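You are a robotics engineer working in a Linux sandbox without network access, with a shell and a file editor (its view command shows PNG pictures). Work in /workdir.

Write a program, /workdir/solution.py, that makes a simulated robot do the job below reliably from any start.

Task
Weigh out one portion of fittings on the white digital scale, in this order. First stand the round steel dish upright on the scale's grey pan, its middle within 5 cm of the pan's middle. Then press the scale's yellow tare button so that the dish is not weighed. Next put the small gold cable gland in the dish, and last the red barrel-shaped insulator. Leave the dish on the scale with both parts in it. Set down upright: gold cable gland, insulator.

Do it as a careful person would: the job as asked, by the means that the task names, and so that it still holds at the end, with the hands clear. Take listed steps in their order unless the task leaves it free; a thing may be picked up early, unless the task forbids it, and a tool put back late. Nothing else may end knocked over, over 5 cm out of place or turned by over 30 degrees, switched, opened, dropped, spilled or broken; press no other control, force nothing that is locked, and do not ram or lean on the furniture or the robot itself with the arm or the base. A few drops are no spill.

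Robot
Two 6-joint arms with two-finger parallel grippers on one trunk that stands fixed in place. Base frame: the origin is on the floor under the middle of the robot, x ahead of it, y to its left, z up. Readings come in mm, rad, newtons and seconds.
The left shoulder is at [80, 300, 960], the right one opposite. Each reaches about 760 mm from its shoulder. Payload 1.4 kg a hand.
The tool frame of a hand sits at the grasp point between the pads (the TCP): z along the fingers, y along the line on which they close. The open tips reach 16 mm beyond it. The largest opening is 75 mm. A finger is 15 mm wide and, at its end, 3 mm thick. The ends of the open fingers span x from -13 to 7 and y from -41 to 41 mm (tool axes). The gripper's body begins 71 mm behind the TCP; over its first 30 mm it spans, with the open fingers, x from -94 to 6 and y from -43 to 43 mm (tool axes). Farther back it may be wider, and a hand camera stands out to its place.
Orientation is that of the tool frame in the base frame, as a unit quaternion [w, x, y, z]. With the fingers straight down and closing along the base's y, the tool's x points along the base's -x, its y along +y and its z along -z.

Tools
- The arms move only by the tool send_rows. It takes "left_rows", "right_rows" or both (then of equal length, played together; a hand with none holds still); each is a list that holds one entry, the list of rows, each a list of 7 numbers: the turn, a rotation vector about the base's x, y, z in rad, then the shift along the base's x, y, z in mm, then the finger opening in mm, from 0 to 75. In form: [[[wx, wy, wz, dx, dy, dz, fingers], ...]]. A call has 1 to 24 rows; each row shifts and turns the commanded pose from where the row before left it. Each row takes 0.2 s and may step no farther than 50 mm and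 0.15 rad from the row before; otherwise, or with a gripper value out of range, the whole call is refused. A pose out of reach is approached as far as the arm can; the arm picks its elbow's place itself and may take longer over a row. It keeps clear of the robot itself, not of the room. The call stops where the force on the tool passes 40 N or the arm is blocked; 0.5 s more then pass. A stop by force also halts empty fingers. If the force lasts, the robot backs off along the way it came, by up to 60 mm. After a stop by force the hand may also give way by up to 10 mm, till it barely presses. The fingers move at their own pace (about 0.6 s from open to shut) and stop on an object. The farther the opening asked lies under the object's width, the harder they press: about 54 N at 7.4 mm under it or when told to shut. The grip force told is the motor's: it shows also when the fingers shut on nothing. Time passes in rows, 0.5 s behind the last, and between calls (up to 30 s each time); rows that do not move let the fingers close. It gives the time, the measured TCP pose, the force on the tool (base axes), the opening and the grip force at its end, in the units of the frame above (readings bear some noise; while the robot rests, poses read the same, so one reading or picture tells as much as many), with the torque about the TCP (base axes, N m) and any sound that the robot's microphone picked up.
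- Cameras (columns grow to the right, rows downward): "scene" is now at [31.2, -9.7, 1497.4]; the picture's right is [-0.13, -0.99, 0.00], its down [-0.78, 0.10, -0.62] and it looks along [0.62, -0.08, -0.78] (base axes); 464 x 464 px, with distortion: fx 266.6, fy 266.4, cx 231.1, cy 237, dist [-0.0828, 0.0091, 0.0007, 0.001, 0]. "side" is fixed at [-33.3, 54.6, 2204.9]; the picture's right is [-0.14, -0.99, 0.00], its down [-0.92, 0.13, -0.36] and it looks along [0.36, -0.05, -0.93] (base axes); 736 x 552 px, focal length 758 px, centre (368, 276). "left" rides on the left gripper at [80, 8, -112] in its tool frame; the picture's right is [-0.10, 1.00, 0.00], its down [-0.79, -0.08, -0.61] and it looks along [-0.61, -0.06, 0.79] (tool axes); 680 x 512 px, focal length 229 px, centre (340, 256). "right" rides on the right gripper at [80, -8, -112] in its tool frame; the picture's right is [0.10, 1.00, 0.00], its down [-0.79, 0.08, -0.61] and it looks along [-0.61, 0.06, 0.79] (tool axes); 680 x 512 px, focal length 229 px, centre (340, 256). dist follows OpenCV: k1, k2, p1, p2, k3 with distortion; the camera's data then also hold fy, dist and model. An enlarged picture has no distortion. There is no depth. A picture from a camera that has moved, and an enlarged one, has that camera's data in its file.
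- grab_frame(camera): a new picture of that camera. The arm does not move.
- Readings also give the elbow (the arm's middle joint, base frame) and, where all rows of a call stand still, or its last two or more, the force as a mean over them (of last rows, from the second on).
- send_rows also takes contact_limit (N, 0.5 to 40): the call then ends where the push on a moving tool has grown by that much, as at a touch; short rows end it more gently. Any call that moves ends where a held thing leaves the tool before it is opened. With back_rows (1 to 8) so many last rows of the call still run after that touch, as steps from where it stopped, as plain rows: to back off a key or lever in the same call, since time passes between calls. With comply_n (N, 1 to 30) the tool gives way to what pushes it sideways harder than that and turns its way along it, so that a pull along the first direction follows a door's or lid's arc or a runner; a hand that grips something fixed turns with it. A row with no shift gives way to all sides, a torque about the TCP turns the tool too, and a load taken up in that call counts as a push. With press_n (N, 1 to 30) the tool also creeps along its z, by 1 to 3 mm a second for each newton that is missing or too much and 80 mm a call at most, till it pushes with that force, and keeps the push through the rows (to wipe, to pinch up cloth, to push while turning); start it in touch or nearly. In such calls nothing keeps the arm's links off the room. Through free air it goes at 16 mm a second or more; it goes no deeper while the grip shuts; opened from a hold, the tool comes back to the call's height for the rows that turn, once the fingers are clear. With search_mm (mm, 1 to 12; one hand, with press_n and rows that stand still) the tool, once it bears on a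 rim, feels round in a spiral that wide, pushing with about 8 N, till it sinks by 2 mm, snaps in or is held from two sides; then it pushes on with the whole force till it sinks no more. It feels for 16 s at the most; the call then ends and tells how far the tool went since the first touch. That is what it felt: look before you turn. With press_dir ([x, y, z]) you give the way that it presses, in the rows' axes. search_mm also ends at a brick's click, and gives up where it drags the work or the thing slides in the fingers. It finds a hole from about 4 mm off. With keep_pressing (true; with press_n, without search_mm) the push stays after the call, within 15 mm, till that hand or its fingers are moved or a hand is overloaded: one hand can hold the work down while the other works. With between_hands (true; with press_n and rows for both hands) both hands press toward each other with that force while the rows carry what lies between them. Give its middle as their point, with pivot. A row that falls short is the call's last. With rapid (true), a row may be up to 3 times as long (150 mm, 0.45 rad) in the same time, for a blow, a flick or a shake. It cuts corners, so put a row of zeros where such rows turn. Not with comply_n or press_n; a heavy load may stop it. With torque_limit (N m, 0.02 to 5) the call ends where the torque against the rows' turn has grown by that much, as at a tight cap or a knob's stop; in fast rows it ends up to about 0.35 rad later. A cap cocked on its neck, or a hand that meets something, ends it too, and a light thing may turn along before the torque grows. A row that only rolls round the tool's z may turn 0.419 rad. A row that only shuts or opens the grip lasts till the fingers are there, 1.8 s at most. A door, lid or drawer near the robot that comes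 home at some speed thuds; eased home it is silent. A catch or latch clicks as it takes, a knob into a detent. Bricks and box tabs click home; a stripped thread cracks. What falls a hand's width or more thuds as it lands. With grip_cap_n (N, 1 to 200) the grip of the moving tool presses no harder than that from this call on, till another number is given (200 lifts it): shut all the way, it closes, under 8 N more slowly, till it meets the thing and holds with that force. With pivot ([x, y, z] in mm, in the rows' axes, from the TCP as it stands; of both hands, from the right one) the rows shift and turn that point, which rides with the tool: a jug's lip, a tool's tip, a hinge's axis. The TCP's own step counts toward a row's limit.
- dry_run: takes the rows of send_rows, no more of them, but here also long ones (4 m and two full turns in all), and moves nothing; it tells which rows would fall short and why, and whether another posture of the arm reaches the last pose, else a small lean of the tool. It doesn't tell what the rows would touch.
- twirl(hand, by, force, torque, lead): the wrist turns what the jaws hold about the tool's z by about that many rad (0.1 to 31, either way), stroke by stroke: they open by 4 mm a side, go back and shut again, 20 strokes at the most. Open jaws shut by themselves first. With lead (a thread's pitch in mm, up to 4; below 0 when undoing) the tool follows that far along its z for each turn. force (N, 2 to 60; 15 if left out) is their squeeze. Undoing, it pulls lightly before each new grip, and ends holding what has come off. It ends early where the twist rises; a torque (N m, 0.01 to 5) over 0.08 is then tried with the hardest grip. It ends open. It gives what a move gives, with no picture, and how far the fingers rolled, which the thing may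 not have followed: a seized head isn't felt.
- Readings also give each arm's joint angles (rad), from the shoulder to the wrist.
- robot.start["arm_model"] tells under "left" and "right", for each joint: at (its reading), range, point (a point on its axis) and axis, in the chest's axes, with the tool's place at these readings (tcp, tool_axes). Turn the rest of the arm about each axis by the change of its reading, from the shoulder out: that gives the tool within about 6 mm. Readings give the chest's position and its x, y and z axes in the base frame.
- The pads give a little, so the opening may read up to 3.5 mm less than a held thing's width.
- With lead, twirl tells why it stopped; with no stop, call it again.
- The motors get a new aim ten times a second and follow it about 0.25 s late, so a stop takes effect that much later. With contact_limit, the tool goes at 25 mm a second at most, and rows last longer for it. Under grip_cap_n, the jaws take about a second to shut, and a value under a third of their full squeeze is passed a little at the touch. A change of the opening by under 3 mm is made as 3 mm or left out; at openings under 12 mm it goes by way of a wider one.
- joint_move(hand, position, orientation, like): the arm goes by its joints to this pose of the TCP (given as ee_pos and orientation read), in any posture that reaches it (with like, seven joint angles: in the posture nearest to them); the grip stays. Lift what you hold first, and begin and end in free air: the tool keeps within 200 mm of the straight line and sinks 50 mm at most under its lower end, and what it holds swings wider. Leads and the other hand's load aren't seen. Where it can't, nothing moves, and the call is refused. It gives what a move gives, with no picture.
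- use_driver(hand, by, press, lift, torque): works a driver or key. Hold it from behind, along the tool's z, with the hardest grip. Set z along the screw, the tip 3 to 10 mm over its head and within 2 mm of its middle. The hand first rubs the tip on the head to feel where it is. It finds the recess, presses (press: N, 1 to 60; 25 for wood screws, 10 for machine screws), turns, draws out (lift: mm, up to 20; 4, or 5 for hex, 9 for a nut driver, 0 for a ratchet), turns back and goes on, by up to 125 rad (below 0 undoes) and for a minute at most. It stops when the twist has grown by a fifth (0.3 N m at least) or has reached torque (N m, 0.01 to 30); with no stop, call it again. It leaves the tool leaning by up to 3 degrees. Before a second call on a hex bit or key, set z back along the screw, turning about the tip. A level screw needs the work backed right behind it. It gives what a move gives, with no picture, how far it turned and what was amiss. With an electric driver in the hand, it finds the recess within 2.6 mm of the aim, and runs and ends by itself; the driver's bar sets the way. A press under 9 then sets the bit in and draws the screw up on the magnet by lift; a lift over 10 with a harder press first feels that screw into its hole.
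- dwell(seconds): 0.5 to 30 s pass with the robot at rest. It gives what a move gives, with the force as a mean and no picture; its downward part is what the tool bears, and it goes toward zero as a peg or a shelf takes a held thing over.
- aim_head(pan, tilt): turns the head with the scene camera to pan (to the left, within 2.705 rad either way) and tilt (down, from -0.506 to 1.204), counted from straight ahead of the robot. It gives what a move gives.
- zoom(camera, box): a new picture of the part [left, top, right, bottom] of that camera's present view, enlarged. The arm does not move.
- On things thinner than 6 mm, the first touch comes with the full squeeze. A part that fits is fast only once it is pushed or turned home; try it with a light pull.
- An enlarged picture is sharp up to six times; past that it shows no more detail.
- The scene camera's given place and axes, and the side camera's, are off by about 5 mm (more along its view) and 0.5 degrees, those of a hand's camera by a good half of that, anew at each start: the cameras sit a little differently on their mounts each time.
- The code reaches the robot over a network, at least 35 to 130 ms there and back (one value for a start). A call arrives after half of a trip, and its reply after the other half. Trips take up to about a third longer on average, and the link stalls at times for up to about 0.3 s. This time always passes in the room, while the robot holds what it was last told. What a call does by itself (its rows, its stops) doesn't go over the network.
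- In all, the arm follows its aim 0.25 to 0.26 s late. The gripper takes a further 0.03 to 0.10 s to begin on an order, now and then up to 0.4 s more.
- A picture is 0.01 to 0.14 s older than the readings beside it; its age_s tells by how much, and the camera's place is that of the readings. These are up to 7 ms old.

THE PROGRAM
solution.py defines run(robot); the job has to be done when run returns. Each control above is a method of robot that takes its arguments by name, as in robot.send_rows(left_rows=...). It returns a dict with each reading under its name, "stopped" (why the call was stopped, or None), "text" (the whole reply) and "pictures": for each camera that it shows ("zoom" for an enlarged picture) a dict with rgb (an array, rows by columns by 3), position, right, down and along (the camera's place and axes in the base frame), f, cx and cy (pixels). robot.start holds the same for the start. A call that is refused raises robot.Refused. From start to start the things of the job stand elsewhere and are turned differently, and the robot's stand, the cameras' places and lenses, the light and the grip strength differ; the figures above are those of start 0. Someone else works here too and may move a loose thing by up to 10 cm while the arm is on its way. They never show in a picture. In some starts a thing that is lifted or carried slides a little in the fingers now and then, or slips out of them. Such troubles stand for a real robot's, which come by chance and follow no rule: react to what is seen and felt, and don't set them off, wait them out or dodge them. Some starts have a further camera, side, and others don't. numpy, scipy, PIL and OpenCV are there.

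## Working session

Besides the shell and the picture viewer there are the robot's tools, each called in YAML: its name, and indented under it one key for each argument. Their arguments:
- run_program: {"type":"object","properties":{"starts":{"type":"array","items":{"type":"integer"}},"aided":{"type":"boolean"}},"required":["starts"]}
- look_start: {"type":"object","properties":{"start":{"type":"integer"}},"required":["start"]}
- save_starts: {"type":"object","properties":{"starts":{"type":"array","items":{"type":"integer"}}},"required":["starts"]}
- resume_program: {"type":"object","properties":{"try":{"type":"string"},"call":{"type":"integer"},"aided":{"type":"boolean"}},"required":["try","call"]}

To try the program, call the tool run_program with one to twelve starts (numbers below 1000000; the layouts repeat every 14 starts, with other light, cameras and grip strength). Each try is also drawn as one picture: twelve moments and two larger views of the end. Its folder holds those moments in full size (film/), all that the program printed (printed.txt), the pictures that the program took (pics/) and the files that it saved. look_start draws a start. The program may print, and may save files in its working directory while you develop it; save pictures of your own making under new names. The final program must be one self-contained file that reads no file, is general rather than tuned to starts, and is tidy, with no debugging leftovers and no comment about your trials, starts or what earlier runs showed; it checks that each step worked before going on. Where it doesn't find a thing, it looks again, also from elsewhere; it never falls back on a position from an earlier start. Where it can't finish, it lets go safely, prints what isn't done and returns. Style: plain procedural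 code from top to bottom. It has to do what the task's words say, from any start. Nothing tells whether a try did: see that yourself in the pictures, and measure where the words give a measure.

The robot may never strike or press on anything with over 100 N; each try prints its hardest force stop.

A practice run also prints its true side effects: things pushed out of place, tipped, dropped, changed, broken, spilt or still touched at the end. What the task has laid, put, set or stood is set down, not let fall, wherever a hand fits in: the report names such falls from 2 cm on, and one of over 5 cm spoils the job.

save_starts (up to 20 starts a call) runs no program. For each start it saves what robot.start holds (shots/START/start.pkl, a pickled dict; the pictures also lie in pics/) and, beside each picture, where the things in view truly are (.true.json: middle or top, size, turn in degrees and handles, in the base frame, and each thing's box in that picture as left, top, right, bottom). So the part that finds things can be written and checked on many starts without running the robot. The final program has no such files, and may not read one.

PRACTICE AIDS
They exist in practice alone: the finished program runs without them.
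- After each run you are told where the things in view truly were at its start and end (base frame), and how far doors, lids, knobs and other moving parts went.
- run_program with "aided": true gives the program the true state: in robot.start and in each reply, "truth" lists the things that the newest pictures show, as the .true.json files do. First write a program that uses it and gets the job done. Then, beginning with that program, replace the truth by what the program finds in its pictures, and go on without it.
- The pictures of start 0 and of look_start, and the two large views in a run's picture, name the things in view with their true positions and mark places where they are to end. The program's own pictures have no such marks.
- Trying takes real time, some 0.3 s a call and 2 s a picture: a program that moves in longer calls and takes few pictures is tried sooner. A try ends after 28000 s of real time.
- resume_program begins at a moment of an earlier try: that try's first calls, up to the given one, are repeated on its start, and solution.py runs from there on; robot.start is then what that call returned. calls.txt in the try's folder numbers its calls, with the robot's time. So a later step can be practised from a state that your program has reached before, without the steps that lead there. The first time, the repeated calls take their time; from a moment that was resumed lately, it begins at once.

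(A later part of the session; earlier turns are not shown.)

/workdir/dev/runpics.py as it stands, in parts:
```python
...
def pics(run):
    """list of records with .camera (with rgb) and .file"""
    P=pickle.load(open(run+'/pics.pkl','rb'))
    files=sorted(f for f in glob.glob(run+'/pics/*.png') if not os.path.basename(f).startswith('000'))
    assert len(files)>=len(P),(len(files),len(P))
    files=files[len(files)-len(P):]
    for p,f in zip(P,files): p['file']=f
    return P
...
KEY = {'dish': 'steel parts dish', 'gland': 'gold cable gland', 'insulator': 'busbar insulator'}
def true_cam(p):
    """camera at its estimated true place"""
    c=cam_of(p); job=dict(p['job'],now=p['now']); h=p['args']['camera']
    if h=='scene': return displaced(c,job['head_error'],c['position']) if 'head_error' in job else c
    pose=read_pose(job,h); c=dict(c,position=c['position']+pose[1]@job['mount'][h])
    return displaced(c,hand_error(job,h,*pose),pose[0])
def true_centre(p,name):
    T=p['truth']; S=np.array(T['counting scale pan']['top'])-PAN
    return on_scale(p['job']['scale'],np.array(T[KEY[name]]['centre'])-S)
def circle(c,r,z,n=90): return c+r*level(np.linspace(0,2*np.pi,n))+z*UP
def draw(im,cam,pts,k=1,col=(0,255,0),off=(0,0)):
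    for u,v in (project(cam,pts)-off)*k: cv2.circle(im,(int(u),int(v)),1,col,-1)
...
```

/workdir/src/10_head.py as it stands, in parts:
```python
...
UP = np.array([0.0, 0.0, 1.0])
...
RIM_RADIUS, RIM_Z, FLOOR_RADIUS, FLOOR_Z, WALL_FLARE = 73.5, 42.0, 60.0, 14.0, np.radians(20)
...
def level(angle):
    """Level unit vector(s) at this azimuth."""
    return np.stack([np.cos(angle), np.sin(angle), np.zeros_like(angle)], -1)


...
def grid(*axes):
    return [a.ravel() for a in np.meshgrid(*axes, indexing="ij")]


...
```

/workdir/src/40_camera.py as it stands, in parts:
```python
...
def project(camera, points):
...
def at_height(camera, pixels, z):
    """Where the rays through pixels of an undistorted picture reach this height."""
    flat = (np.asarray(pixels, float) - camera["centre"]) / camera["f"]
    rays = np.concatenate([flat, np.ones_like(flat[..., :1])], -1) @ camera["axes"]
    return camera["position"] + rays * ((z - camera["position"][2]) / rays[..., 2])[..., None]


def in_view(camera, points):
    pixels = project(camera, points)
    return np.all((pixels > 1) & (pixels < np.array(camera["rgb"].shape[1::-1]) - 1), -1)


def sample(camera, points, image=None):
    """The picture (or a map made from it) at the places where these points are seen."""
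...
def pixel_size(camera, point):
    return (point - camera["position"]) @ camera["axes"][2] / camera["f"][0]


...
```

```bash
cd /workdir && cat src/50_stub.py src/60_steps.py dev/harness.py dev/build.sh dev/skip.txt; sed -n 1,200p dev/runpics.py
```

```text
_KEY = {'dish': 'steel parts dish', 'gland': 'gold cable gland', 'insulator': 'busbar insulator'}
def truth_of(job, name):
    T = TRUTH
    S = np.array(T['counting scale pan']['top']) - PAN
    return on_scale(job['scale'], np.r_[T[_KEY[name]]['centre'][:2], T[_KEY[name]]['foot_top_z'][0]] - S)

def survey(job, names):
    for tile in counter_tiles()[:3 if len(names) == 3 else 1]: head_view(job, tile, 260)
    for name in names:
        job['things'][name] = truth_of(job, name)
        head_view(job, job['things'][name] + 20 * UP, 110 if name == 'dish' else 60)
        if TRUTH[_KEY[name]]['tilt'] > 10: raise SystemError(name + ' is tipped')

def look_closely(job, hand, name):
    hand_view(job, hand)
    foot = truth_of(job, name)
    moved = np.linalg.norm(foot - job['things'][name])
    job['things'][name] = foot
    if moved > 12: raise Trouble(f"the {name} is no longer where it was")


# ---------------------------------------------------------------- taking and setting down

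def hover(job, hand, pose, step=35.0):
    """Rise, cross above everything and come down to this pose."""
    here = true_pose(job, hand)
    travel(job, hand, raised(hand, here, max(here[0][2], TRANSIT_Z)), raised(hand, pose, TRANSIT_Z), pose, step=step)


def relax(job, hand):
    """Take the spring out of the joints by commanding the pose that the tool has."""
    position, rotation = read_pose(job, hand)
    nudge(job, hand, position - job["aim"][hand][0], turn_between(job["aim"][hand][1], rotation))


def check_hold(job, hand, name):
    least, most = WIDTHS[name]
    if not least < job["now"][hand + "_finger_gap"] < most:
        raise Trouble(f"the {name} is not in the {hand} hand")


def take(job, name, plan):
    hand, rotation = plan["hand"], plan["rotation"]
    calibrate(job, hand)
    job["grip"][hand] = plan["opening"]
    hover(job, hand, (job["things"][name] + plan["offset"] + 60 * UP, rotation))
    look_closely(job, hand, name)
    settle(job, hand, job["things"][name] + plan["offset"] + 30 * plan["way"], rotation, 3.5)
    look_closely(job, hand, name)
    grasp = job["things"][name] + plan["offset"]
    settle(job, hand, grasp, rotation)
    hand_view(job, hand)
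    set_grip(job, hand, 0)
    check_hold(job, hand, name)
    job["load"][hand] = WEIGHTS[name] * UP, rotation.T @ (18 * UP - plan["offset"])
    travel(job, hand, (grasp + 45 * UP, rotation), step=12)
    hand_view(job, hand)
    check_hold(job, hand, name)


def set_down(job, name, plan):
    hand, rotation = plan["hand"], plan["put_rotation"]
    to_put = rotation @ plan["rotation"].T
    position = plan["foot"] + to_put @ plan["offset"]
    hover(job, hand, raised(hand, (position, rotation), TRANSIT_Z), step=22)
    hand_view(job, hand)
    check_hold(job, hand, name)
    travel(job, hand, (position + 22 * UP, rotation), step=12)
    settle(job, hand, position + 10 * UP, rotation, 3)
    hand_view(job, hand)
    check_hold(job, hand, name)
    settle(job, hand, position + 4 * UP, rotation, 2)
    weight, centre = job["load"][hand]
    low = as_read(job, hand, position - UP, rotation)
    play(job, hand, [braced(hand, low, force * UP, centre) for force in np.linspace(weight[2], -2.0, 10)])
    job["load"][hand] = NO_LOAD
    relax(job, hand)
    hand_view(job, hand)
    set_grip(job, hand, job["now"][hand + "_finger_gap"] + 14)
    travel(job, hand, (position + 35 * to_put @ plan["way"], rotation), step=10)
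    park(job, hand)


def stand_dish(job):
    survey(job, ['dish'])
    plan = plan_dish(job, *pan_spots(job))
    plan.update(opening=30.0, way=plan['up_wall'], put_rotation=yaw(plan['swing']) @ plan['rotation'])
    take(job, 'dish', plan)
    set_down(job, 'dish', plan)
    survey(job, ['dish'])
    if shows_zero(job): raise Trouble('zero')


def tare(job):
    plan = plan_press(job)
    hand, rotation = plan['hand'], plan['rotation']
    calibrate(job, hand)
    inward = job['scale'][1][:, 0]
    job['grip'][hand] = 0
    near = plan['position'] - 18 * inward
    hover(job, hand, (near + 45 * UP, rotation))
    hand_view(job, hand)
    settle(job, hand, near, rotation, 3)
    hand_view(job, hand)
    settle(job, hand, plan['position'] - 7 * inward, rotation)
    pose = as_read(job, hand, plan['position'] + 2 * inward, rotation)
    for force in (3, 6, 9, 12, 16, 20, 25):
        play(job, hand, [braced(hand, pose, force * inward, PRESS_POINT)])
        if 'click' in str(job['now'].get('heard')): break
    play(job, hand, [braced(hand, pose, f * inward, PRESS_POINT) for f in np.linspace(force, 0, 4)])
    nudge(job, hand, -20 * inward)
    park(job, hand)
    if not shows_zero(job): raise Trouble('not zero')


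def put_part(job, name):
    survey(job, [name])
    plan = plan_part(job, name, *dish_spots(job, name))
    plan.update(offset=PARTS[name]['hold'] * UP, way=UP)
    take(job, name, plan)
    set_down(job, name, plan)
    survey(job, ['dish', name])


def recover(job):
    for hand in SIDE:
        job['load'][hand] = NO_LOAD
        if np.linalg.norm(true_pose(job, hand)[0] - rest_pose(hand)[0]) > 25: hand_view(job, hand)
        park(job, hand)


def run(robot):
    job = {"robot": robot, "now": robot.start, "views": {hand: [] for hand in SIDE}, "mount": {},
           "grip": {hand: OPEN for hand in SIDE}, "things": {}, "clutter": None, "load": {hand: NO_LOAD for hand in SIDE}}
    job["aim"] = {hand: read_pose(job, hand) for hand in SIDE}
    for hand in SIDE:
        park(job, hand)
    aim_head(job, np.array([520.0, 0.0, COUNTER_Z]))
    camera = find_scale(job)
    job['zero'] = display_ink(camera, job['scale'])
    survey(job, ['dish', 'gland', 'insulator'])
    for step, *what in ((stand_dish,), (tare,), (put_part, 'gland'), (put_part, 'insulator')):
        for attempt in range(3):
            try:
                step(job, *what)
                break
            except Trouble as trouble:
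                print(trouble)
                recover(job)
        else:
            return


# ======== dev harness
import pickle as _pk, traceback as _tb, time as _time
np.set_printoptions(precision=1, suppress=True, linewidth=200)
TRUTH = {}; _LOG = []; _PICS = []; _MOVES = []; _JOB = [None]; _STACK = []; _N = [0]
def _log(*a): _LOG.append('  ' * len(_STACK) + ' '.join(str(x) for x in a))
class _Proxy:
    def __init__(s, robot): s._r = robot; s.start = robot.start; s.Refused = robot.Refused; _truth(robot.start)
    def __getattr__(s, name):
        f = getattr(s._r, name)
        def call(**k):
            r = f(**k); _N[0] += 1; _truth(r); job = _JOB[0]
            if name in ('send_rows', 'joint_move'):
                h = k.get('hand') or ('left' if 'left_rows' in k else 'right')
                j = dict(job, now=r); p, R = true_pose(j, h); rp, rR = read_pose(j, h)
                _MOVES.append(dict(n=_N[0], hand=h, aim=job['aim'][h], load=job['load'][h], true=(p, R), stack=list(_STACK), now={a: b for a, b in r.items() if a not in ('pictures', 'truth', 'text')}, truth=dict(TRUTH)))
                _log('#%d t%.1f' % (_N[0], r['time_s']), h[0], len(k.get(h + '_rows', [[]])[0]), 'true', p, 'lag', rp - job['aim'][h][0], np.degrees(turn_between(job['aim'][h][1], rR)), 'F', r[h + '_wrist_force'], 'gap', r[h + '_finger_gap'], r[h + '_gripper_force'], r['stopped'] or '', {a: b for a, b in k.items() if 'rows' not in a} or '',
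                     [f'{a}: {b}' for a, b in r.items() if not a.startswith(('left_', 'right_', 'chest', 'head', 'text', 'time', 'truth', 'pictures', 'stopped')) and 'joints allow' not in a] or '')
            if name in ('zoom', 'grab_frame'):
                _log('#%d pic' % _N[0], k)
                _PICS.append(dict(n=_N[0], stack=list(_STACK), args=k, reply={'pictures': {c: {a: b for a, b in p.items() if a != 'rgb'} for c, p in r['pictures'].items()}}, truth=dict(TRUTH),
                                  job=_pk.loads(_pk.dumps({a: b for a, b in job.items() if a not in ('robot', 'head', 'now')})), now={a: b for a, b in job['now'].items() if a not in ('pictures', 'truth')}))
            return r
        return call
def _truth(r):
    for t in r.get('truth') or []:
        old = TRUTH.get(t['name']); TRUTH[t['name']] = t
        if t['name'] in ('steel parts dish', 'gold cable gland', 'busbar insulator') and old and (np.abs(np.subtract(old['centre'], t['centre'])).max() > 1.5 or abs(old['tilt'] - t['tilt']) > 1):
            job = _JOB[0]; S = np.array(TRUTH['counting scale pan']['top']) - PAN
            c = on_scale(job['scale'], np.array(t['centre']) - S) if 'scale' in job else t['centre']
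            near = min((true_pose(job, h)[0] for h in SIDE), key=lambda p: np.linalg.norm(p - c))
            _log('@@', t['name'], c, 'tilt', t['tilt'], 'yaw', t['yaw'], 'moved', np.subtract(t['centre'], old['centre']), 'from tcp', c - near)
def _short(v):
    if isinstance(v, dict): return '{' + ', '.join(f'{a}: {_short(b)}' for a, b in v.items() if a not in ('rgb', 'axes', 'dist', 'centre')) + '}'
    if isinstance(v, (tuple, list)): return '(' + ', '.join(_short(b) for b in v) + ')'
    if isinstance(v, np.ndarray):
        if v.shape == (3, 3): return 'R(hd %.0f tilt %.0f)' % (np.degrees(np.arctan2(v[1, 2], v[0, 2])), np.degrees(np.arccos(np.clip(-v[2, 2], -1, 1))))
        return str(v) if v.size < 10 else f'<{v.shape}>'
    return '%.2f' % v if isinstance(v, float) else str(v)
def _wrap(name, quiet=False):
    f = globals()[name]
    def g(*a, **k):
        if a and isinstance(a[0], dict) and 'robot' in a[0]: _JOB[0] = a[0]
        if quiet: return f(*a, **k)
        _log('>', name, *[x for x in a if isinstance(x, str)]); _STACK.append(name + ''.join(':' + x for x in a if isinstance(x, str)))
        try: out = f(*a, **k)
        except Exception as e:
            _STACK.pop(); _log('! ', name, repr(e)); raise
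        _STACK.pop()
        if name == 'learn_from_panel':
            V = a[0]['views'][a[1]]; e = hand_error(a[0], a[1], *a[3]); _log('< views', len(V), 'model', np.degrees(e[:3]), e[3:], *(('last', np.degrees(V[-1][1][:3]), V[-1][1][3:]) if V else ()))
        elif name == 'find_scale': _log('< scale', a[0].get('scale', [0])[0], np.degrees(a[0]['head_error'][:3]), a[0]['head_error'][3:])
        elif out is not None: _log('<', name, _short(out))
        return out
    globals()[name] = g
_QUIET = ['read_pose']
_SKIP = set('''turn turn_between yaw level leaning grid on_scale arm_base azimuth posture error_basis hand_error read_pose true_pose as_read within_reach route play nudge rest_pose raised
finger_balls body_balls box_distance post_distance free_space clearance pose_cost without rim_grasp pan_spots dish_spots camera_of displaced project at_height in_view sample pixel_size blobs middle_of head_view
yellowness frame_points match_panel measure_panel fit_panel counter_tiles display_ink hand_shot hand_view run truth_of transit_height settle travel pose_from braced hover relax check_hold set_grip'''.split())
_SKIP |= set(open('/dev/null').read().split()) | set("""@SKIP@""".split())
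for _n, _f in list(globals().items()):
    if type(_f).__name__ == 'function' and _f.__module__ == run.__module__ and not _n.startswith('_') and _n not in _SKIP: _wrap(_n)
for _n in ('park', 'aim_head'): _wrap(_n, True)
_run = run
def run(robot):
    t = _time.time()
    try: _run(_Proxy(robot))
    except Exception: _log(_tb.format_exc()); print(_tb.format_exc()[-600:])
    _log('real %.0f s' % (_time.time() - t))
    open('log.txt', 'w').write('\n'.join(_LOG) + '\n'); _pk.dump(_PICS, open('pics.pkl', 'wb')); _pk.dump(_MOVES, open('moves.pkl', 'wb'))
cd /workdir; cat src/*.py > solution.py
[ "$1" = final ] || sed "s/@SKIP@/$(cat dev/skip.txt | tr '\n' ' ')/" dev/harness.py >> solution.py
python3 -c "import ast;ast.parse(open('solution.py').read())"
import pickle,sys,glob,cv2,os,json
exec(''.join(open(f).read() for f in sorted(glob.glob('/workdir/src/*.py'))))
np.set_printoptions(precision=1,suppress=True,linewidth=200)
def pics(run):
    """list of records with .camera (with rgb) and .file"""
    P=pickle.load(open(run+'/pics.pkl','rb'))
    files=sorted(f for f in glob.glob(run+'/pics/*.png') if not os.path.basename(f).startswith('000'))
    assert len(files)>=len(P),(len(files),len(P))
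    files=files[len(files)-len(P):]
    for p,f in zip(P,files): p['file']=f
    return P
def cam_of(p):
    (k,d),=p['reply']['pictures'].items()
    return camera_of({'pictures':{k:dict(d,rgb=cv2.imread(p['file'])[:,:,::-1])}})
KEY = {'dish': 'steel parts dish', 'gland': 'gold cable gland', 'insulator': 'busbar insulator'}
def true_cam(p):
    """camera at its estimated true place"""
    c=cam_of(p); job=dict(p['job'],now=p['now']); h=p['args']['camera']
    if h=='scene': return displaced(c,job['head_error'],c['position']) if 'head_error' in job else c
    pose=read_pose(job,h); c=dict(c,position=c['position']+pose[1]@job['mount'][h])
    return displaced(c,hand_error(job,h,*pose),pose[0])
def true_centre(p,name):
    T=p['truth']; S=np.array(T['counting scale pan']['top'])-PAN
    return on_scale(p['job']['scale'],np.array(T[KEY[name]]['centre'])-S)
def circle(c,r,z,n=90): return c+r*level(np.linspace(0,2*np.pi,n))+z*UP
def draw(im,cam,pts,k=1,col=(0,255,0),off=(0,0)):
    for u,v in (project(cam,pts)-off)*k: cv2.circle(im,(int(u),int(v)),1,col,-1)
if __name__=='__main__':
    for p in pics(sys.argv[1]):
        if len(sys.argv)<3 or sys.argv[2] in ' '.join(p['stack']): print(p['n'],os.path.basename(p['file']),p['stack'][-2:],p['args'].get('box',''))
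```

```bash
cd /workdir && export OMP_NUM_THREADS=1 OPENBLAS_NUM_THREADS=1; ls runs; python3 dev/runpics.py runs/007_start0; ls runs/007_start0; ls shots/0 shots/0/pics
```

```text
002_start1
003_start1
004_start13
004_start3
005_start1
006_start1
007_start0
007_start12
007_start2
007_start3
007_start4
007_start5
007_start6
007_start7
008_start12
4 005_scene.png ['aim_head'] 
5 006_zoom.png ['find_scale'] [146, 155, 316, 325]
6 007_zoom.png ['find_scale'] [222, 192, 351, 321]
7 008_zoom.png ['survey'] [146, 155, 316, 325]
8 009_zoom.png ['survey'] [280, 155, 450, 325]
9 010_zoom.png ['survey'] [11, 155, 182, 325]
10 011_zoom.png ['survey'] [153, 206, 230, 284]
11 012_zoom.png ['survey'] [281, 253, 358, 330]
12 013_zoom.png ['survey'] [161, 246, 238, 324]
13 014_zoom.png ['stand_dish', 'survey'] [146, 155, 316, 325]
14 015_zoom.png ['stand_dish', 'survey'] [153, 206, 230, 284]
17 019_right.png ['take:dish', 'calibrate:right'] 
20 022_right.png ['take:dish', 'calibrate:right'] 
23 026_right.png ['take:dish', 'calibrate:right'] 
27 031_right.png ['take:dish', 'look_closely:right:dish'] 
30 035_right.png ['take:dish', 'look_closely:right:dish'] 
36 042_right.png ['stand_dish', 'take:dish'] 
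40 047_right.png ['stand_dish', 'take:dish'] 
44 052_right.png ['stand_dish', 'set_down:dish'] 
48 057_right.png ['stand_dish', 'set_down:dish'] 
53 063_right.png ['stand_dish', 'set_down:dish'] 
58 069_zoom.png ['stand_dish', 'survey'] [146, 155, 316, 325]
59 070_zoom.png ['stand_dish', 'survey'] [243, 158, 320, 236]
60 071_zoom.png ['stand_dish', 'shows_zero'] [222, 192, 351, 321]
63 075_right.png ['tare'] 
66 078_right.png ['tare'] 
73 087_zoom.png ['tare', 'shows_zero'] [222, 192, 351, 321]
74 088_zoom.png ['put_part:gland', 'survey'] [146, 155, 316, 325]
75 089_zoom.png ['put_part:gland', 'survey'] [281, 253, 358, 330]
79 094_right.png ['take:gland', 'look_closely:right:gland'] 
82 097_right.png ['take:gland', 'look_closely:right:gland'] 
87 103_right.png ['put_part:gland', 'take:gland'] 
91 108_right.png ['put_part:gland', 'take:gland'] 
95 113_right.png ['put_part:gland', 'set_down:gland'] 
99 118_right.png ['put_part:gland', 'set_down:gland'] 
104 123_right.png ['put_part:gland', 'set_down:gland'] 
109 130_zoom.png ['put_part:gland', 'survey'] [146, 155, 316, 325]
110 131_zoom.png ['put_part:gland', 'survey'] [243, 158, 320, 236]
111 132_zoom.png ['put_part:gland', 'survey'] [235, 149, 312, 226]
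112 133_zoom.png ['put_part:insulator', 'survey'] [146, 155, 316, 325]
113 134_zoom.png ['put_part:insulator', 'survey'] [161, 246, 238, 324]
117 139_right.png ['take:insulator', 'look_closely:right:insulator'] 
120 142_right.png ['take:insulator', 'look_closely:right:insulator'] 
123 145_right.png ['put_part:insulator', 'take:insulator'] 
127 150_right.png ['put_part:insulator', 'take:insulator'] 
131 155_right.png ['put_part:insulator', 'set_down:insulator'] 
135 159_right.png ['put_part:insulator', 'set_down:insulator'] 
140 165_right.png ['put_part:insulator', 'set_down:insulator'] 
145 171_zoom.png ['put_part:insulator', 'survey'] [146, 155, 316, 325]
146 172_zoom.png ['put_part:insulator', 'survey'] [243, 158, 320, 236]
147 173_zoom.png ['put_part:insulator', 'survey'] [250, 161, 327, 238]
calls.txt
film
film.png
log.txt
moves.pkl
pics
pics.pkl
printed.txt
solution.py
shots/0:
pics
start.pkl

shots/0/pics:
000_left.json
000_left.png
000_left.true.json
000_right.json
000_right.png
000_right.true.json
000_scene.json
000_scene.png
000_scene.true.json
000_side.json
000_side.png
000_side.true.json
```

View /workdir/start0/pics/000_side.png

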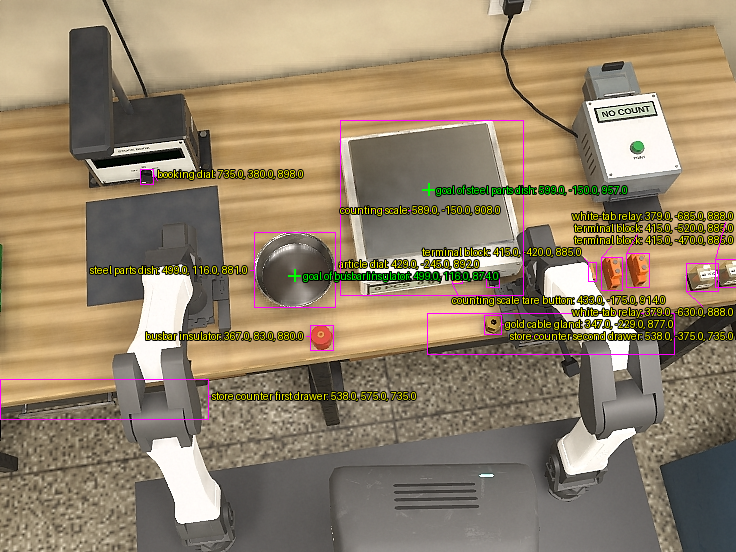

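```bash
cd /workdir && export OMP_NUM_THREADS=1 OPENBLAS_NUM_THREADS=1; cat dev/mont.py; cat dev/colour.py; R=runs/007_start0/pics; python3 dev/mont.py /tmp/m.png 4 400 $R/008_zoom.png $R/009_zoom.png $R/010_zoom.png $R/011_zoom.png $R/012_zoom.png $R/013_zoom.png $R/070_zoom.png $R/172_zoom.png $R/031_right.png $R/035_right.png $R/094_right.png $R/097_right.png $R/113_right.png $R/139_right.png $R/142_right.png $R/155_right.png
```

```text
import sys, cv2, numpy as np
out=sys.argv[1]; cols=int(sys.argv[2]); w=int(sys.argv[3]); fs=sys.argv[4:]
ims=[]
for f in fs:
    im=cv2.imread(f)
    if im is None: continue
    h=int(im.shape[0]*w/im.shape[1]); im=cv2.resize(im,(w,h),interpolation=cv2.INTER_AREA if w<im.shape[1] else cv2.INTER_CUBIC)
    cv2.putText(im,f[-34:],(3,12),0,0.4,(0,255,255),1); ims.append(im)
H=max(i.shape[0] for i in ims)
ims=[np.pad(i,((0,H-i.shape[0]),(0,0),(0,0))) for i in ims]
while len(ims)%cols: ims.append(ims[0]*0)
cv2.imwrite(out,np.vstack([np.hstack(ims[i:i+cols]) for i in range(0,len(ims),cols)]))
exec(open('/workdir/dev/runpics.py').read().split("if __name__")[0])
def sil(cam,foot,stack,grow):
    m=np.zeros(cam['rgb'].shape[:2],np.uint8)
    for r,a,b in stack:
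        pts=project(cam,np.r_[circle(foot,r+grow,a-grow,24),circle(foot,r+grow,b+grow,24)])
        cv2.fillConvexPoly(m,cv2.convexHull(np.round(pts-0.5).astype(np.int32)),1)
    return m>0
rows=[]
for run in sorted(glob.glob('runs/00[67]*')):
    seen=set()
    for p in pics(run):
        if 'put_part:gland' not in p['stack']: continue
        kind='head' if p['args']['camera']=='scene' else 'hand'
        if kind=='hand' and not any('look_closely' in s for s in p['stack']): continue
        if kind=='head' and p['args']['box'][2]-p['args']['box'][0]>100: continue
        c=true_cam(p); f=true_centre(p,'gland')-17.5*UP
        key=kind+('-dish' if f[2]>900 else '')
        if key in seen or not in_view(c,f) or f[2]<800: continue
        seen.add(key)
        st=PARTS['gland']['stack']; a=sil(c,f,st,-3); b=sil(c,f,st,14)&~sil(c,f,st,3)
        x=cv2.GaussianBlur(c['rgb'].astype(np.float32),(0,0),0.8); R,G,B=x[...,0]+5,x[...,1],x[...,2]
        a&=R>45
        s=1-B/R; g=G/R
        print(run[-8:],key.ljust(9),'fg s',(np.percentile(s[a],[3,20,50,97])*100).astype(int),'g',(np.percentile(g[a],[3,50,97])*100).astype(int),'R',int(np.median(R[a])),'| bg s',(np.percentile(s[b],[3,50,80,97])*100).astype(int),'g',(np.percentile(g[b],[50])*100).astype(int),'R',int(np.median(R[b])))
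        u,v=project(c,f+17*UP).astype(int); h=int(32/pixel_size(c,f))
        im=np.pad(np.concatenate([c['rgb'][...,::-1],np.clip(s*255,0,255).astype(np.uint8)[...,None]],-1),((h,h),(h,h),(0,0)))[v:v+2*h,u:u+2*h]
        im=cv2.resize(im,(140,140)); rows.append(np.vstack([im[...,:3],np.repeat(im[...,3:],3,-1)]))
while len(rows)%13: rows.append(rows[0]*0)
cv2.imwrite('dev/m1.png',np.vstack([np.hstack(rows[i:i+13]) for i in range(0,len(rows),13)]))
```

View /tmp/m.png

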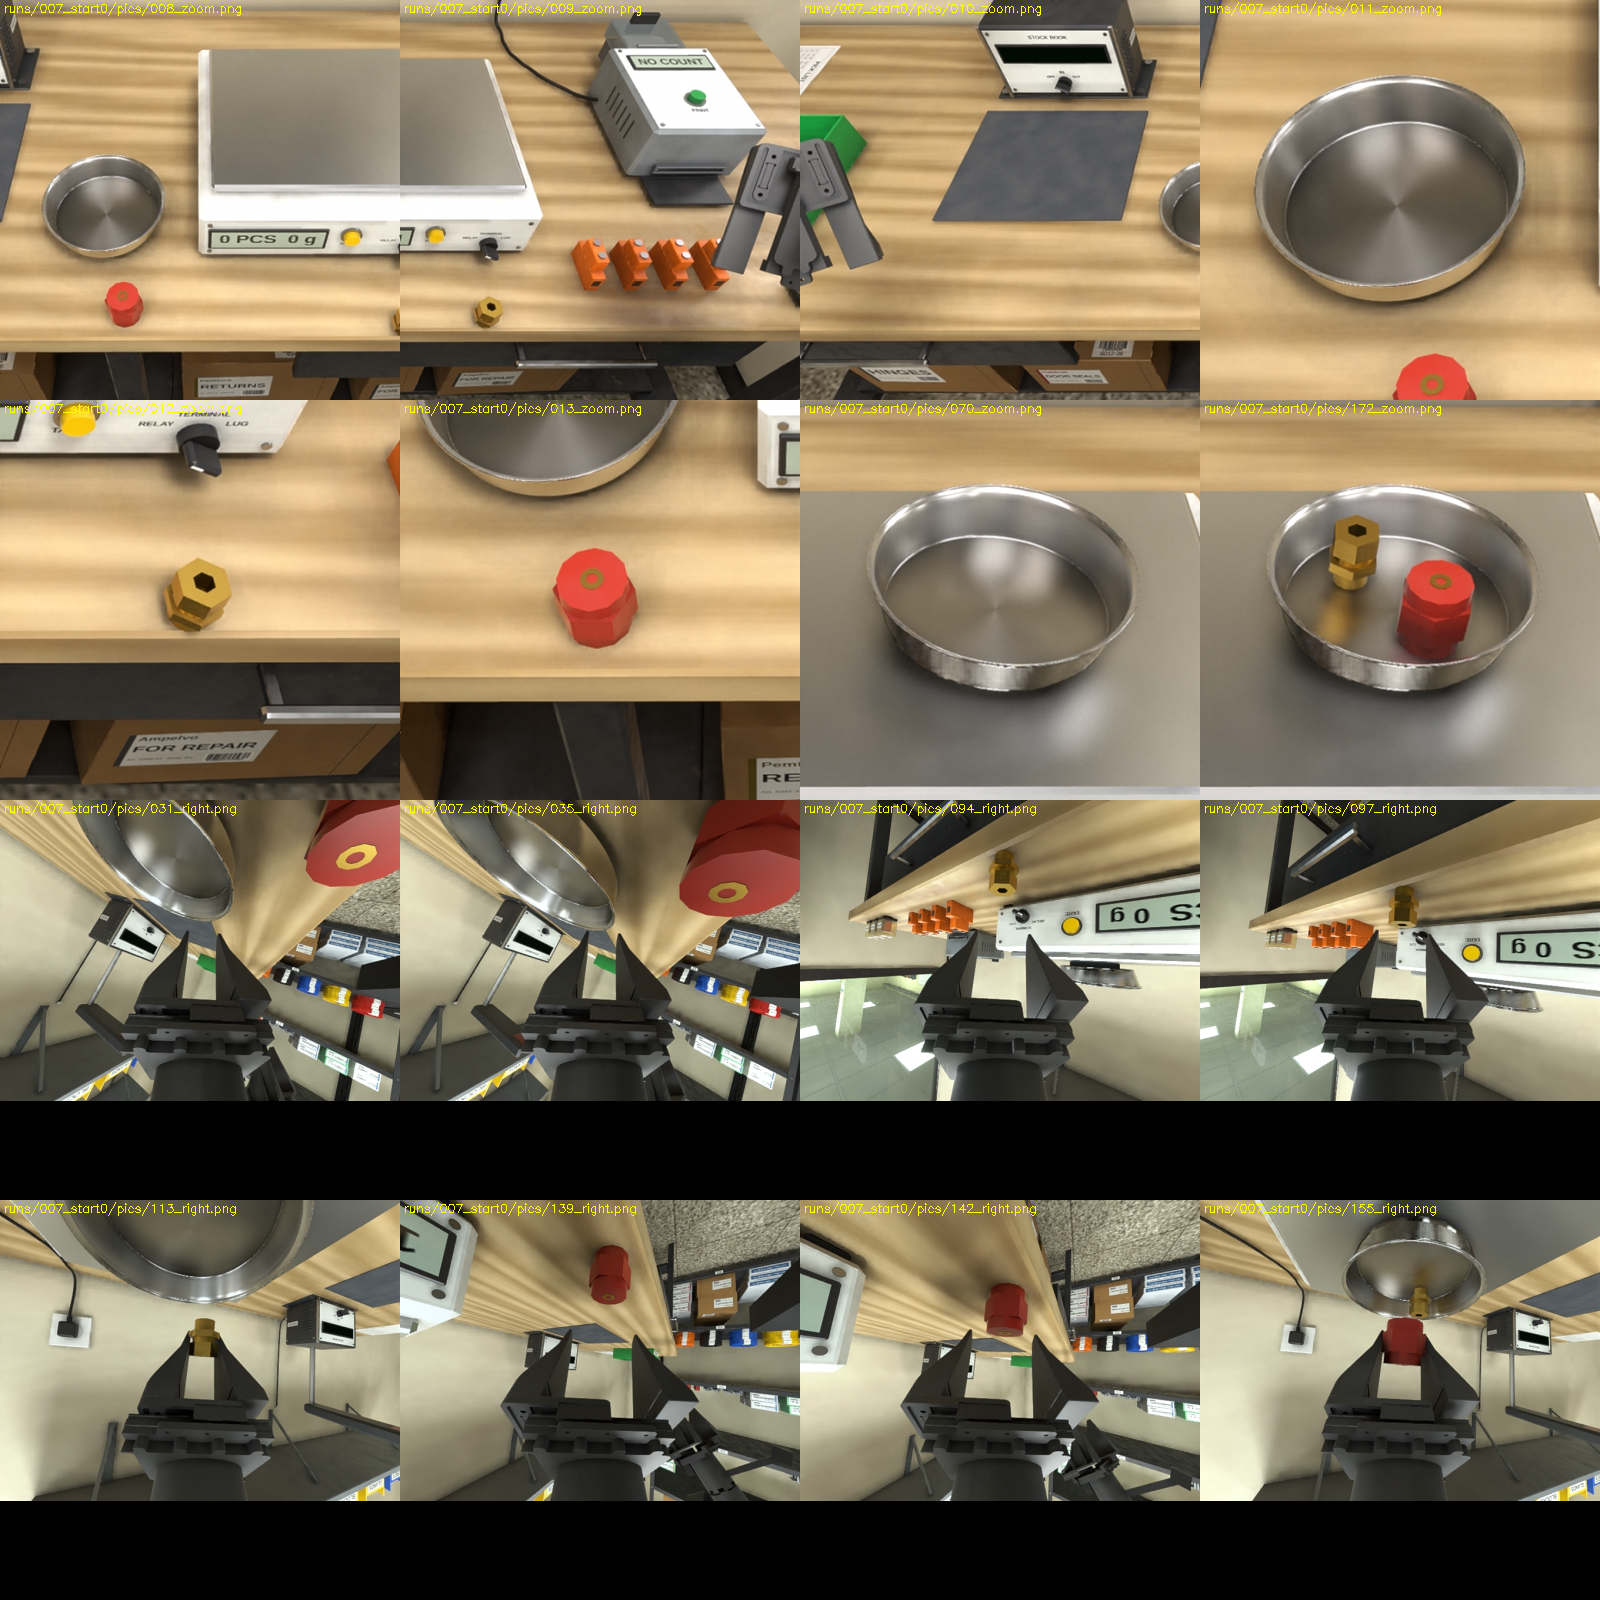

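```bash
cd /workdir && export OMP_NUM_THREADS=1 OPENBLAS_NUM_THREADS=1; cat > src/45_dish.py <<'EOF'
# ---------------------------------------------------------------- seeing the dish

def edge_field(camera, blur):
    """How clearly an edge runs through each pixel, and which way (cosine and sine of twice its angle)."""
    shade = cv2.GaussianBlur(np.log(camera["rgb"].astype(np.float32) + 20), (0, 0), 0.8)
    dy, dx = np.gradient(shade, axis=(0, 1))
    field = np.dstack([(dy * dy - dx * dx).sum(2), (-2 * dx * dy).sum(2), (dx * dx + dy * dy).sum(2)])
    field = cv2.GaussianBlur(field, (0, 0), blur)
    return field[..., :2] / (field[..., 2:] + 0.003)


def rim_scores(camera, field, feet, count):
    """How well the edges follow the rim and the floor of a dish standing at each of these feet."""
    ring = level(np.arange(count) * 2 * np.pi / count)
    total, seen = 0.0, 0.0
    for radius, height in ((RIM_RADIUS - 1.3, RIM_Z - 0.5), (FLOOR_RADIUS, FLOOR_Z)):
        points = feet[:, None] + radius * ring + height * UP
        pixels = project(camera, points)
        run = np.roll(pixels, 1, 1) - np.roll(pixels, -1, 1)
        angle = 2 * np.arctan2(run[..., 1], run[..., 0])
        sight = camera["position"] - points
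        at_rim = radius * ring + sight * (RIM_Z - height) / np.maximum(sight[..., 2:], 1)
        visible = in_view(camera, points) & (np.linalg.norm(at_rim[..., :2], axis=-1) < RIM_RADIUS + 2)
        edges = sample(camera, points, field)
        total += (visible * (edges[..., 0] * np.cos(angle) + edges[..., 1] * np.sin(angle))).sum(1)
        seen += visible.sum(1)
    return total / np.maximum(seen, 0.5 * count)


def fit_rim(camera, foot, reach, rise=0.0):
    """Search so far around a foot, and so far above and below it. Returns the best score and foot."""
    size = pixel_size(camera, foot + RIM_Z * UP)
    for step, count in ((3.0, 36), (1.0, 72), (0.4, 120)):
        across, upright = [np.arange(-round(span / step), round(span / step) + 1) * step for span in (reach, rise)]
        feet = foot + np.stack(grid(across, across, upright), -1)
        scores = rim_scores(camera, edge_field(camera, max(0.6 * step, 0.8) / size), feet, count)
        foot, reach, rise = feet[scores.argmax()], 1.6 * step, min(rise, 1.6 * step)
    return scores.max(), foot
EOF
cat > dev/testrim.py <<'EOF'
exec(open('/workdir/dev/runpics.py').read().split("if __name__")[0])
import time
mode=sys.argv[1]; ims=[]
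for run in sorted(glob.glob(sys.argv[2])):
    out=[]
    for p in pics(run):
        if 'scale' not in p['job'] or KEY['dish'] not in p['truth']: continue
        head=p['args']['camera']=='scene'
        if head!=(mode!='hand') or (head and 'box' not in p['args']): continue
        if not head and p['args']['camera'] not in p['job']['mount']: continue
        c=true_cam(p); f=true_centre(p,'dish')-21*UP
        st=' '.join(p['stack'])
        if head:
            big=p['args']['box'][2]-p['args']['box'][0]>140
            if big!=(mode=='tile'): continue
            mid=at_height(c,np.array(c['rgb'].shape[1::-1])/2,f[2]+30)
            if mode=='tile':
                if len(out)>=3: break
                t=time.time(); s,g=fit_rim(c,np.r_[mid[:2],f[2]],260); out.append('%.2f %s %s %.1fs'%(s,(g-f)[:2],in_view(c,circle(f,73,42)).mean().round(1),time.time()-t))
            elif np.linalg.norm((mid-f)[:2])<40:
                s,g=fit_rim(c,f+[5,-4,0],15); out.append('%.2f %s'%(s,(g-f)[:2]))
        else:
            if not ('look_closely' in st and 'dish' in st or 'set_down:gland' in st or 'set_down:ins' in st or p['stack'][-1]=='take:dish'): continue
            t=time.time(); s,g=fit_rim(c,f,21,15); out.append('%s%d %.2f %s'%(p['stack'][-1][0]+p['stack'][-1].split(':')[-1][0],p['n'],s,(g-f)))
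            im=c['rgb'][...,::-1].copy(); draw(im,c,circle(g,72.2,41.5,60)); draw(im,c,circle(g,60,14,40),col=(0,0,255)); cv2.putText(im,run[-7:]+' '+out[-1],(5,330),0,0.8,(0,255,255),2); ims.append(cv2.resize(im[:340],(400,200),interpolation=cv2.INTER_AREA))
    print(run[-8:],' | '.join(out))
if ims:
    while len(ims)%5: ims.append(ims[0]*0)
    cv2.imwrite('/tmp/m.png',np.vstack([np.hstack(ims[i:i+5]) for i in range(0,min(len(ims),40),5)]))
EOF
python3 dev/testrim.py tile 'runs/00[67]*'; python3 dev/testrim.py close 'runs/00[67]*'; python3 dev/testrim.py hand 'runs/00[67]*'
```

```text
6_start1 0.72 [0.2 2.6] 1.0 0.8s | 0.31 [-104.3 -771.5] 0.0 0.6s | 0.31 [-127.6  558.5] 0.3 0.6s
7_start0 0.70 [1.5 1.9] 1.0 0.6s | 0.35 [ 253.3 -725.7] 0.0 0.6s | 0.39 [274.4 252.6] 0.4 0.6s
_start12 0.61 [ 2.1 -0.2] 1.0 0.6s | 0.31 [-225.1 -857.5] 0.0 0.6s | 0.64 [2.  1.5] 0.6 0.6s
7_start2 0.51 [ 236.7 -722.2] 0.0 0.6s | 0.40 [  -95.3 -1136.2] 0.0 0.7s | 0.68 [0.3 2.4] 1.0 0.6s
7_start3 0.72 [1.2 1.3] 0.7 0.6s | 0.31 [-133.  -885.2] 0.0 0.6s | 0.71 [0.3 3.6] 1.0 0.6s
7_start4 0.69 [1.3 2.9] 1.0 0.6s | 0.37 [ 179.5 -766.9] 0.0 0.6s | 0.74 [0.9 4.7] 0.5 0.6s
7_start5 0.69 [0.8 2.3] 1.0 0.6s | 0.39 [ -96.1 -174.8] 0.0 0.6s | 0.40 [220.4 235.6] 0.0 0.6s
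7_start6 0.60 [ 0.5 -0.8] 1.0 0.6s | 0.35 [  53.3 -749.8] 0.0 0.6s | 0.37 [ 81.  235.7] 0.0 0.6s
7_start7 0.75 [0.6 1.1] 0.5 0.6s | 0.34 [ 237.6 -739.4] 0.0 0.6s | 0.73 [0.4 2.5] 1.0 0.6s
6_start1 0.68 [-1.   3.4] | 0.63 [0.4 0.6] | 0.58 [0.8 0.6] | 0.58 [1.  0.4] | 0.57 [0.6 0.4] | 0.57 [1. 0.]
7_start0 0.65 [0. 4.] | 0.65 [0. 4.] | 0.60 [1.6 0. ] | 0.53 [1.4 0. ] | 0.53 [1.6 0. ] | 0.53 [0.4 1. ] | 0.53 [0.4 1.6]
_start12 0.59 [1.4 1.6] | 0.60 [1.4 1.6] | 0.61 [ 1.  -0.4]
7_start2 0.69 [-1.4  2.6] | 0.69 [-1.4  2.6] | 0.59 [1.4 0.6] | 0.55 [1.  0.6] | 0.55 [1.  0.4] | 0.54 [1.  0.6] | 0.54 [1.4 0.8]
7_start3 0.67 [-0.6  3.6] | 0.67 [-0.6  3.6] | 0.63 [2. 0.] | 0.62 [1.6 0.4] | 0.62 [1.6 0. ] | 0.60 [1.6 0.4] | 0.59 [1.6 0. ]
7_start4 0.65 [0.4 4. ] | 0.65 [0.4 4. ] | 0.61 [2.  0.4] | 0.55 [1.4 0.6] | 0.57 [1.  0.6] | 0.57 [1.  0.6] | 0.58 [1.4 0.6]
7_start5 0.66 [0.4 3. ] | 0.66 [0.  3.8] | 0.59 [1.4 0.6] | 0.56 [1.6 0.4] | 0.57 [1.4 0.4] | 0.58 [1.4 0.4] | 0.58 [1.2 0.8]
7_start6 0.56 [1.6 2.6] | 0.56 [1.6 2.6] | 0.59 [1. 0.] | 0.55 [0.6 0. ] | 0.56 [0.  0.4] | 0.55 [0.4 0.4]
7_start7 0.71 [-1.4  3.4] | 0.71 [-1.4  3.4] | 0.64 [1.6 0.4] | 0.63 [1.4 0.6] | 0.65 [1.6 0.6]
6_start1 ld25 0.75 [-3.  -0.2  6. ]
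7_start0 ld27 0.77 [-5.8  0.   4.8] | ld30 0.77 [-6.8 -0.8  3.4] | td36 0.62 [-5.6 -8.4  2.2] | td40 0.52 [  2.8 -20.8   3. ] | sg95 0.73 [-4.2 -4.6  4. ] | sg99 0.54 [-3. -5.  3.] | sg104 0.55 [-3.8 -3.2  2.4] | si131 0.59 [-2.6 -6.   3. ] | si135 0.44 [-5.8 -5.4  3.4] | si140 0.35 [-3.6 -4.4  1.8]
_start12 ld28 0.70 [-9.8  9.4  5.4] | ld34 0.60 [-9.6  7.   3. ] | td38 0.92 [-12.    4.4   2.6] | td42 0.77 [-1.8  8.4 16.8] | sg114 0.66 [-15.8  -6.8   8.6]
7_start2 ld28 0.73 [-11.2   2.4   4.6] | ld31 0.74 [-9.   0.4  2.6] | td41 0.59 [-12.4  24.6   2.8] | td45 0.68 [13.8 27.6  3.6] | sg105 0.61 [-5.  6.  3.] | sg112 0.53 [-5.4  5.2  2. ] | sg117 0.91 [ 17.2 -23.4  -2. ] | si144 0.56 [-7.   2.6  3. ] | si148 0.50 [-6.6  1.2  2. ] | si153 0.38 [ 25.6  -7.2 -13.4]
7_start3 ld28 0.76 [-6.2  5.2  3. ] | ld31 0.64 [-0.6  7.8 -1. ] | td42 0.86 [-15.8   3.6   4.4] | td46 0.78 [-10.4  13.4  12.4] | sg114 0.66 [-2. -4.  2.] | sg119 0.93 [26.6 -7.4  0.4] | sg125 0.85 [ 8.2 -0.6 10. ] | si156 0.61 [-2.4 -5.8  2.4] | si161 0.41 [-21.8  -6.    3. ] | si175 0.84 [ 1.6 12.2  0. ]
7_start4 ld27 0.74 [-2.8  0.4  6.6] | ld32 0.73 [-6.2  0.6  5. ] | td36 0.76 [ 19.8 -13.4  -4. ] | td40 0.74 [ 19.2 -17.2   1.8] | sg93 0.66 [-0.6 -2.   1. ] | sg98 0.55 [-3.  -0.6  0.6] | sg112 0.57 [-1.6 -2.4  0. ] | si142 0.61 [-2.4 -6.2  1.2] | si146 0.47 [-5.2 -5.4  0.4] | si151 0.46 [-6.6 -3.6 -1.8]
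7_start5 ld28 0.76 [-5.6  0.2  6. ] | ld31 0.75 [-5.8  0.4  4.4] | td42 0.62 [ 19.8 -21.6   4. ] | td46 0.72 [  6.2 -17.2   5.4] | sg102 0.61 [-6.4  2.   3.4] | sg107 0.62 [-5.2  1.6  1.6] | sg116 0.71 [26.6 -2.6 -6.4] | si143 0.59 [-3.4 -5.   2. ] | si148 0.55 [-8.4 -4.   2.6] | si154 0.38 [-5.4 -1.8  1. ]
7_start6 ld27 0.75 [-5.2  0.2  4.2] | ld34 0.71 [-6.6  0.4  3.6] | td39 0.89 [-14.6  -1.4   6. ] | td43 0.91 [27.6  5.6 -2.6] | sg101 0.66 [-5.6 -2.6 -0.4] | sg105 0.64 [-4.6 -2.  -2. ] | sg113 0.59 [-18.2   3.   -2. ] | si140 0.56 [ 0.8 -1.  -6.4] | si144 0.43 [-7.2 -1.  -0.4] | si150 0.49 [-6.8 -1.6 -1.6]
7_start7 ld27 0.75 [-4.6 -1.4  6.6] | ld32 0.71 [-5.4 -5.8  7. ] | td44 0.88 [ -4.  -14.6   9.4] | td48 0.69 [ -6.2 -11.   14.4] | sg114 0.62 [-0.4 -3.   2. ] | sg118 0.86 [16.2 -2.8 -1. ] | sg124 0.79 [ 5.8  7.6 17.8]
```

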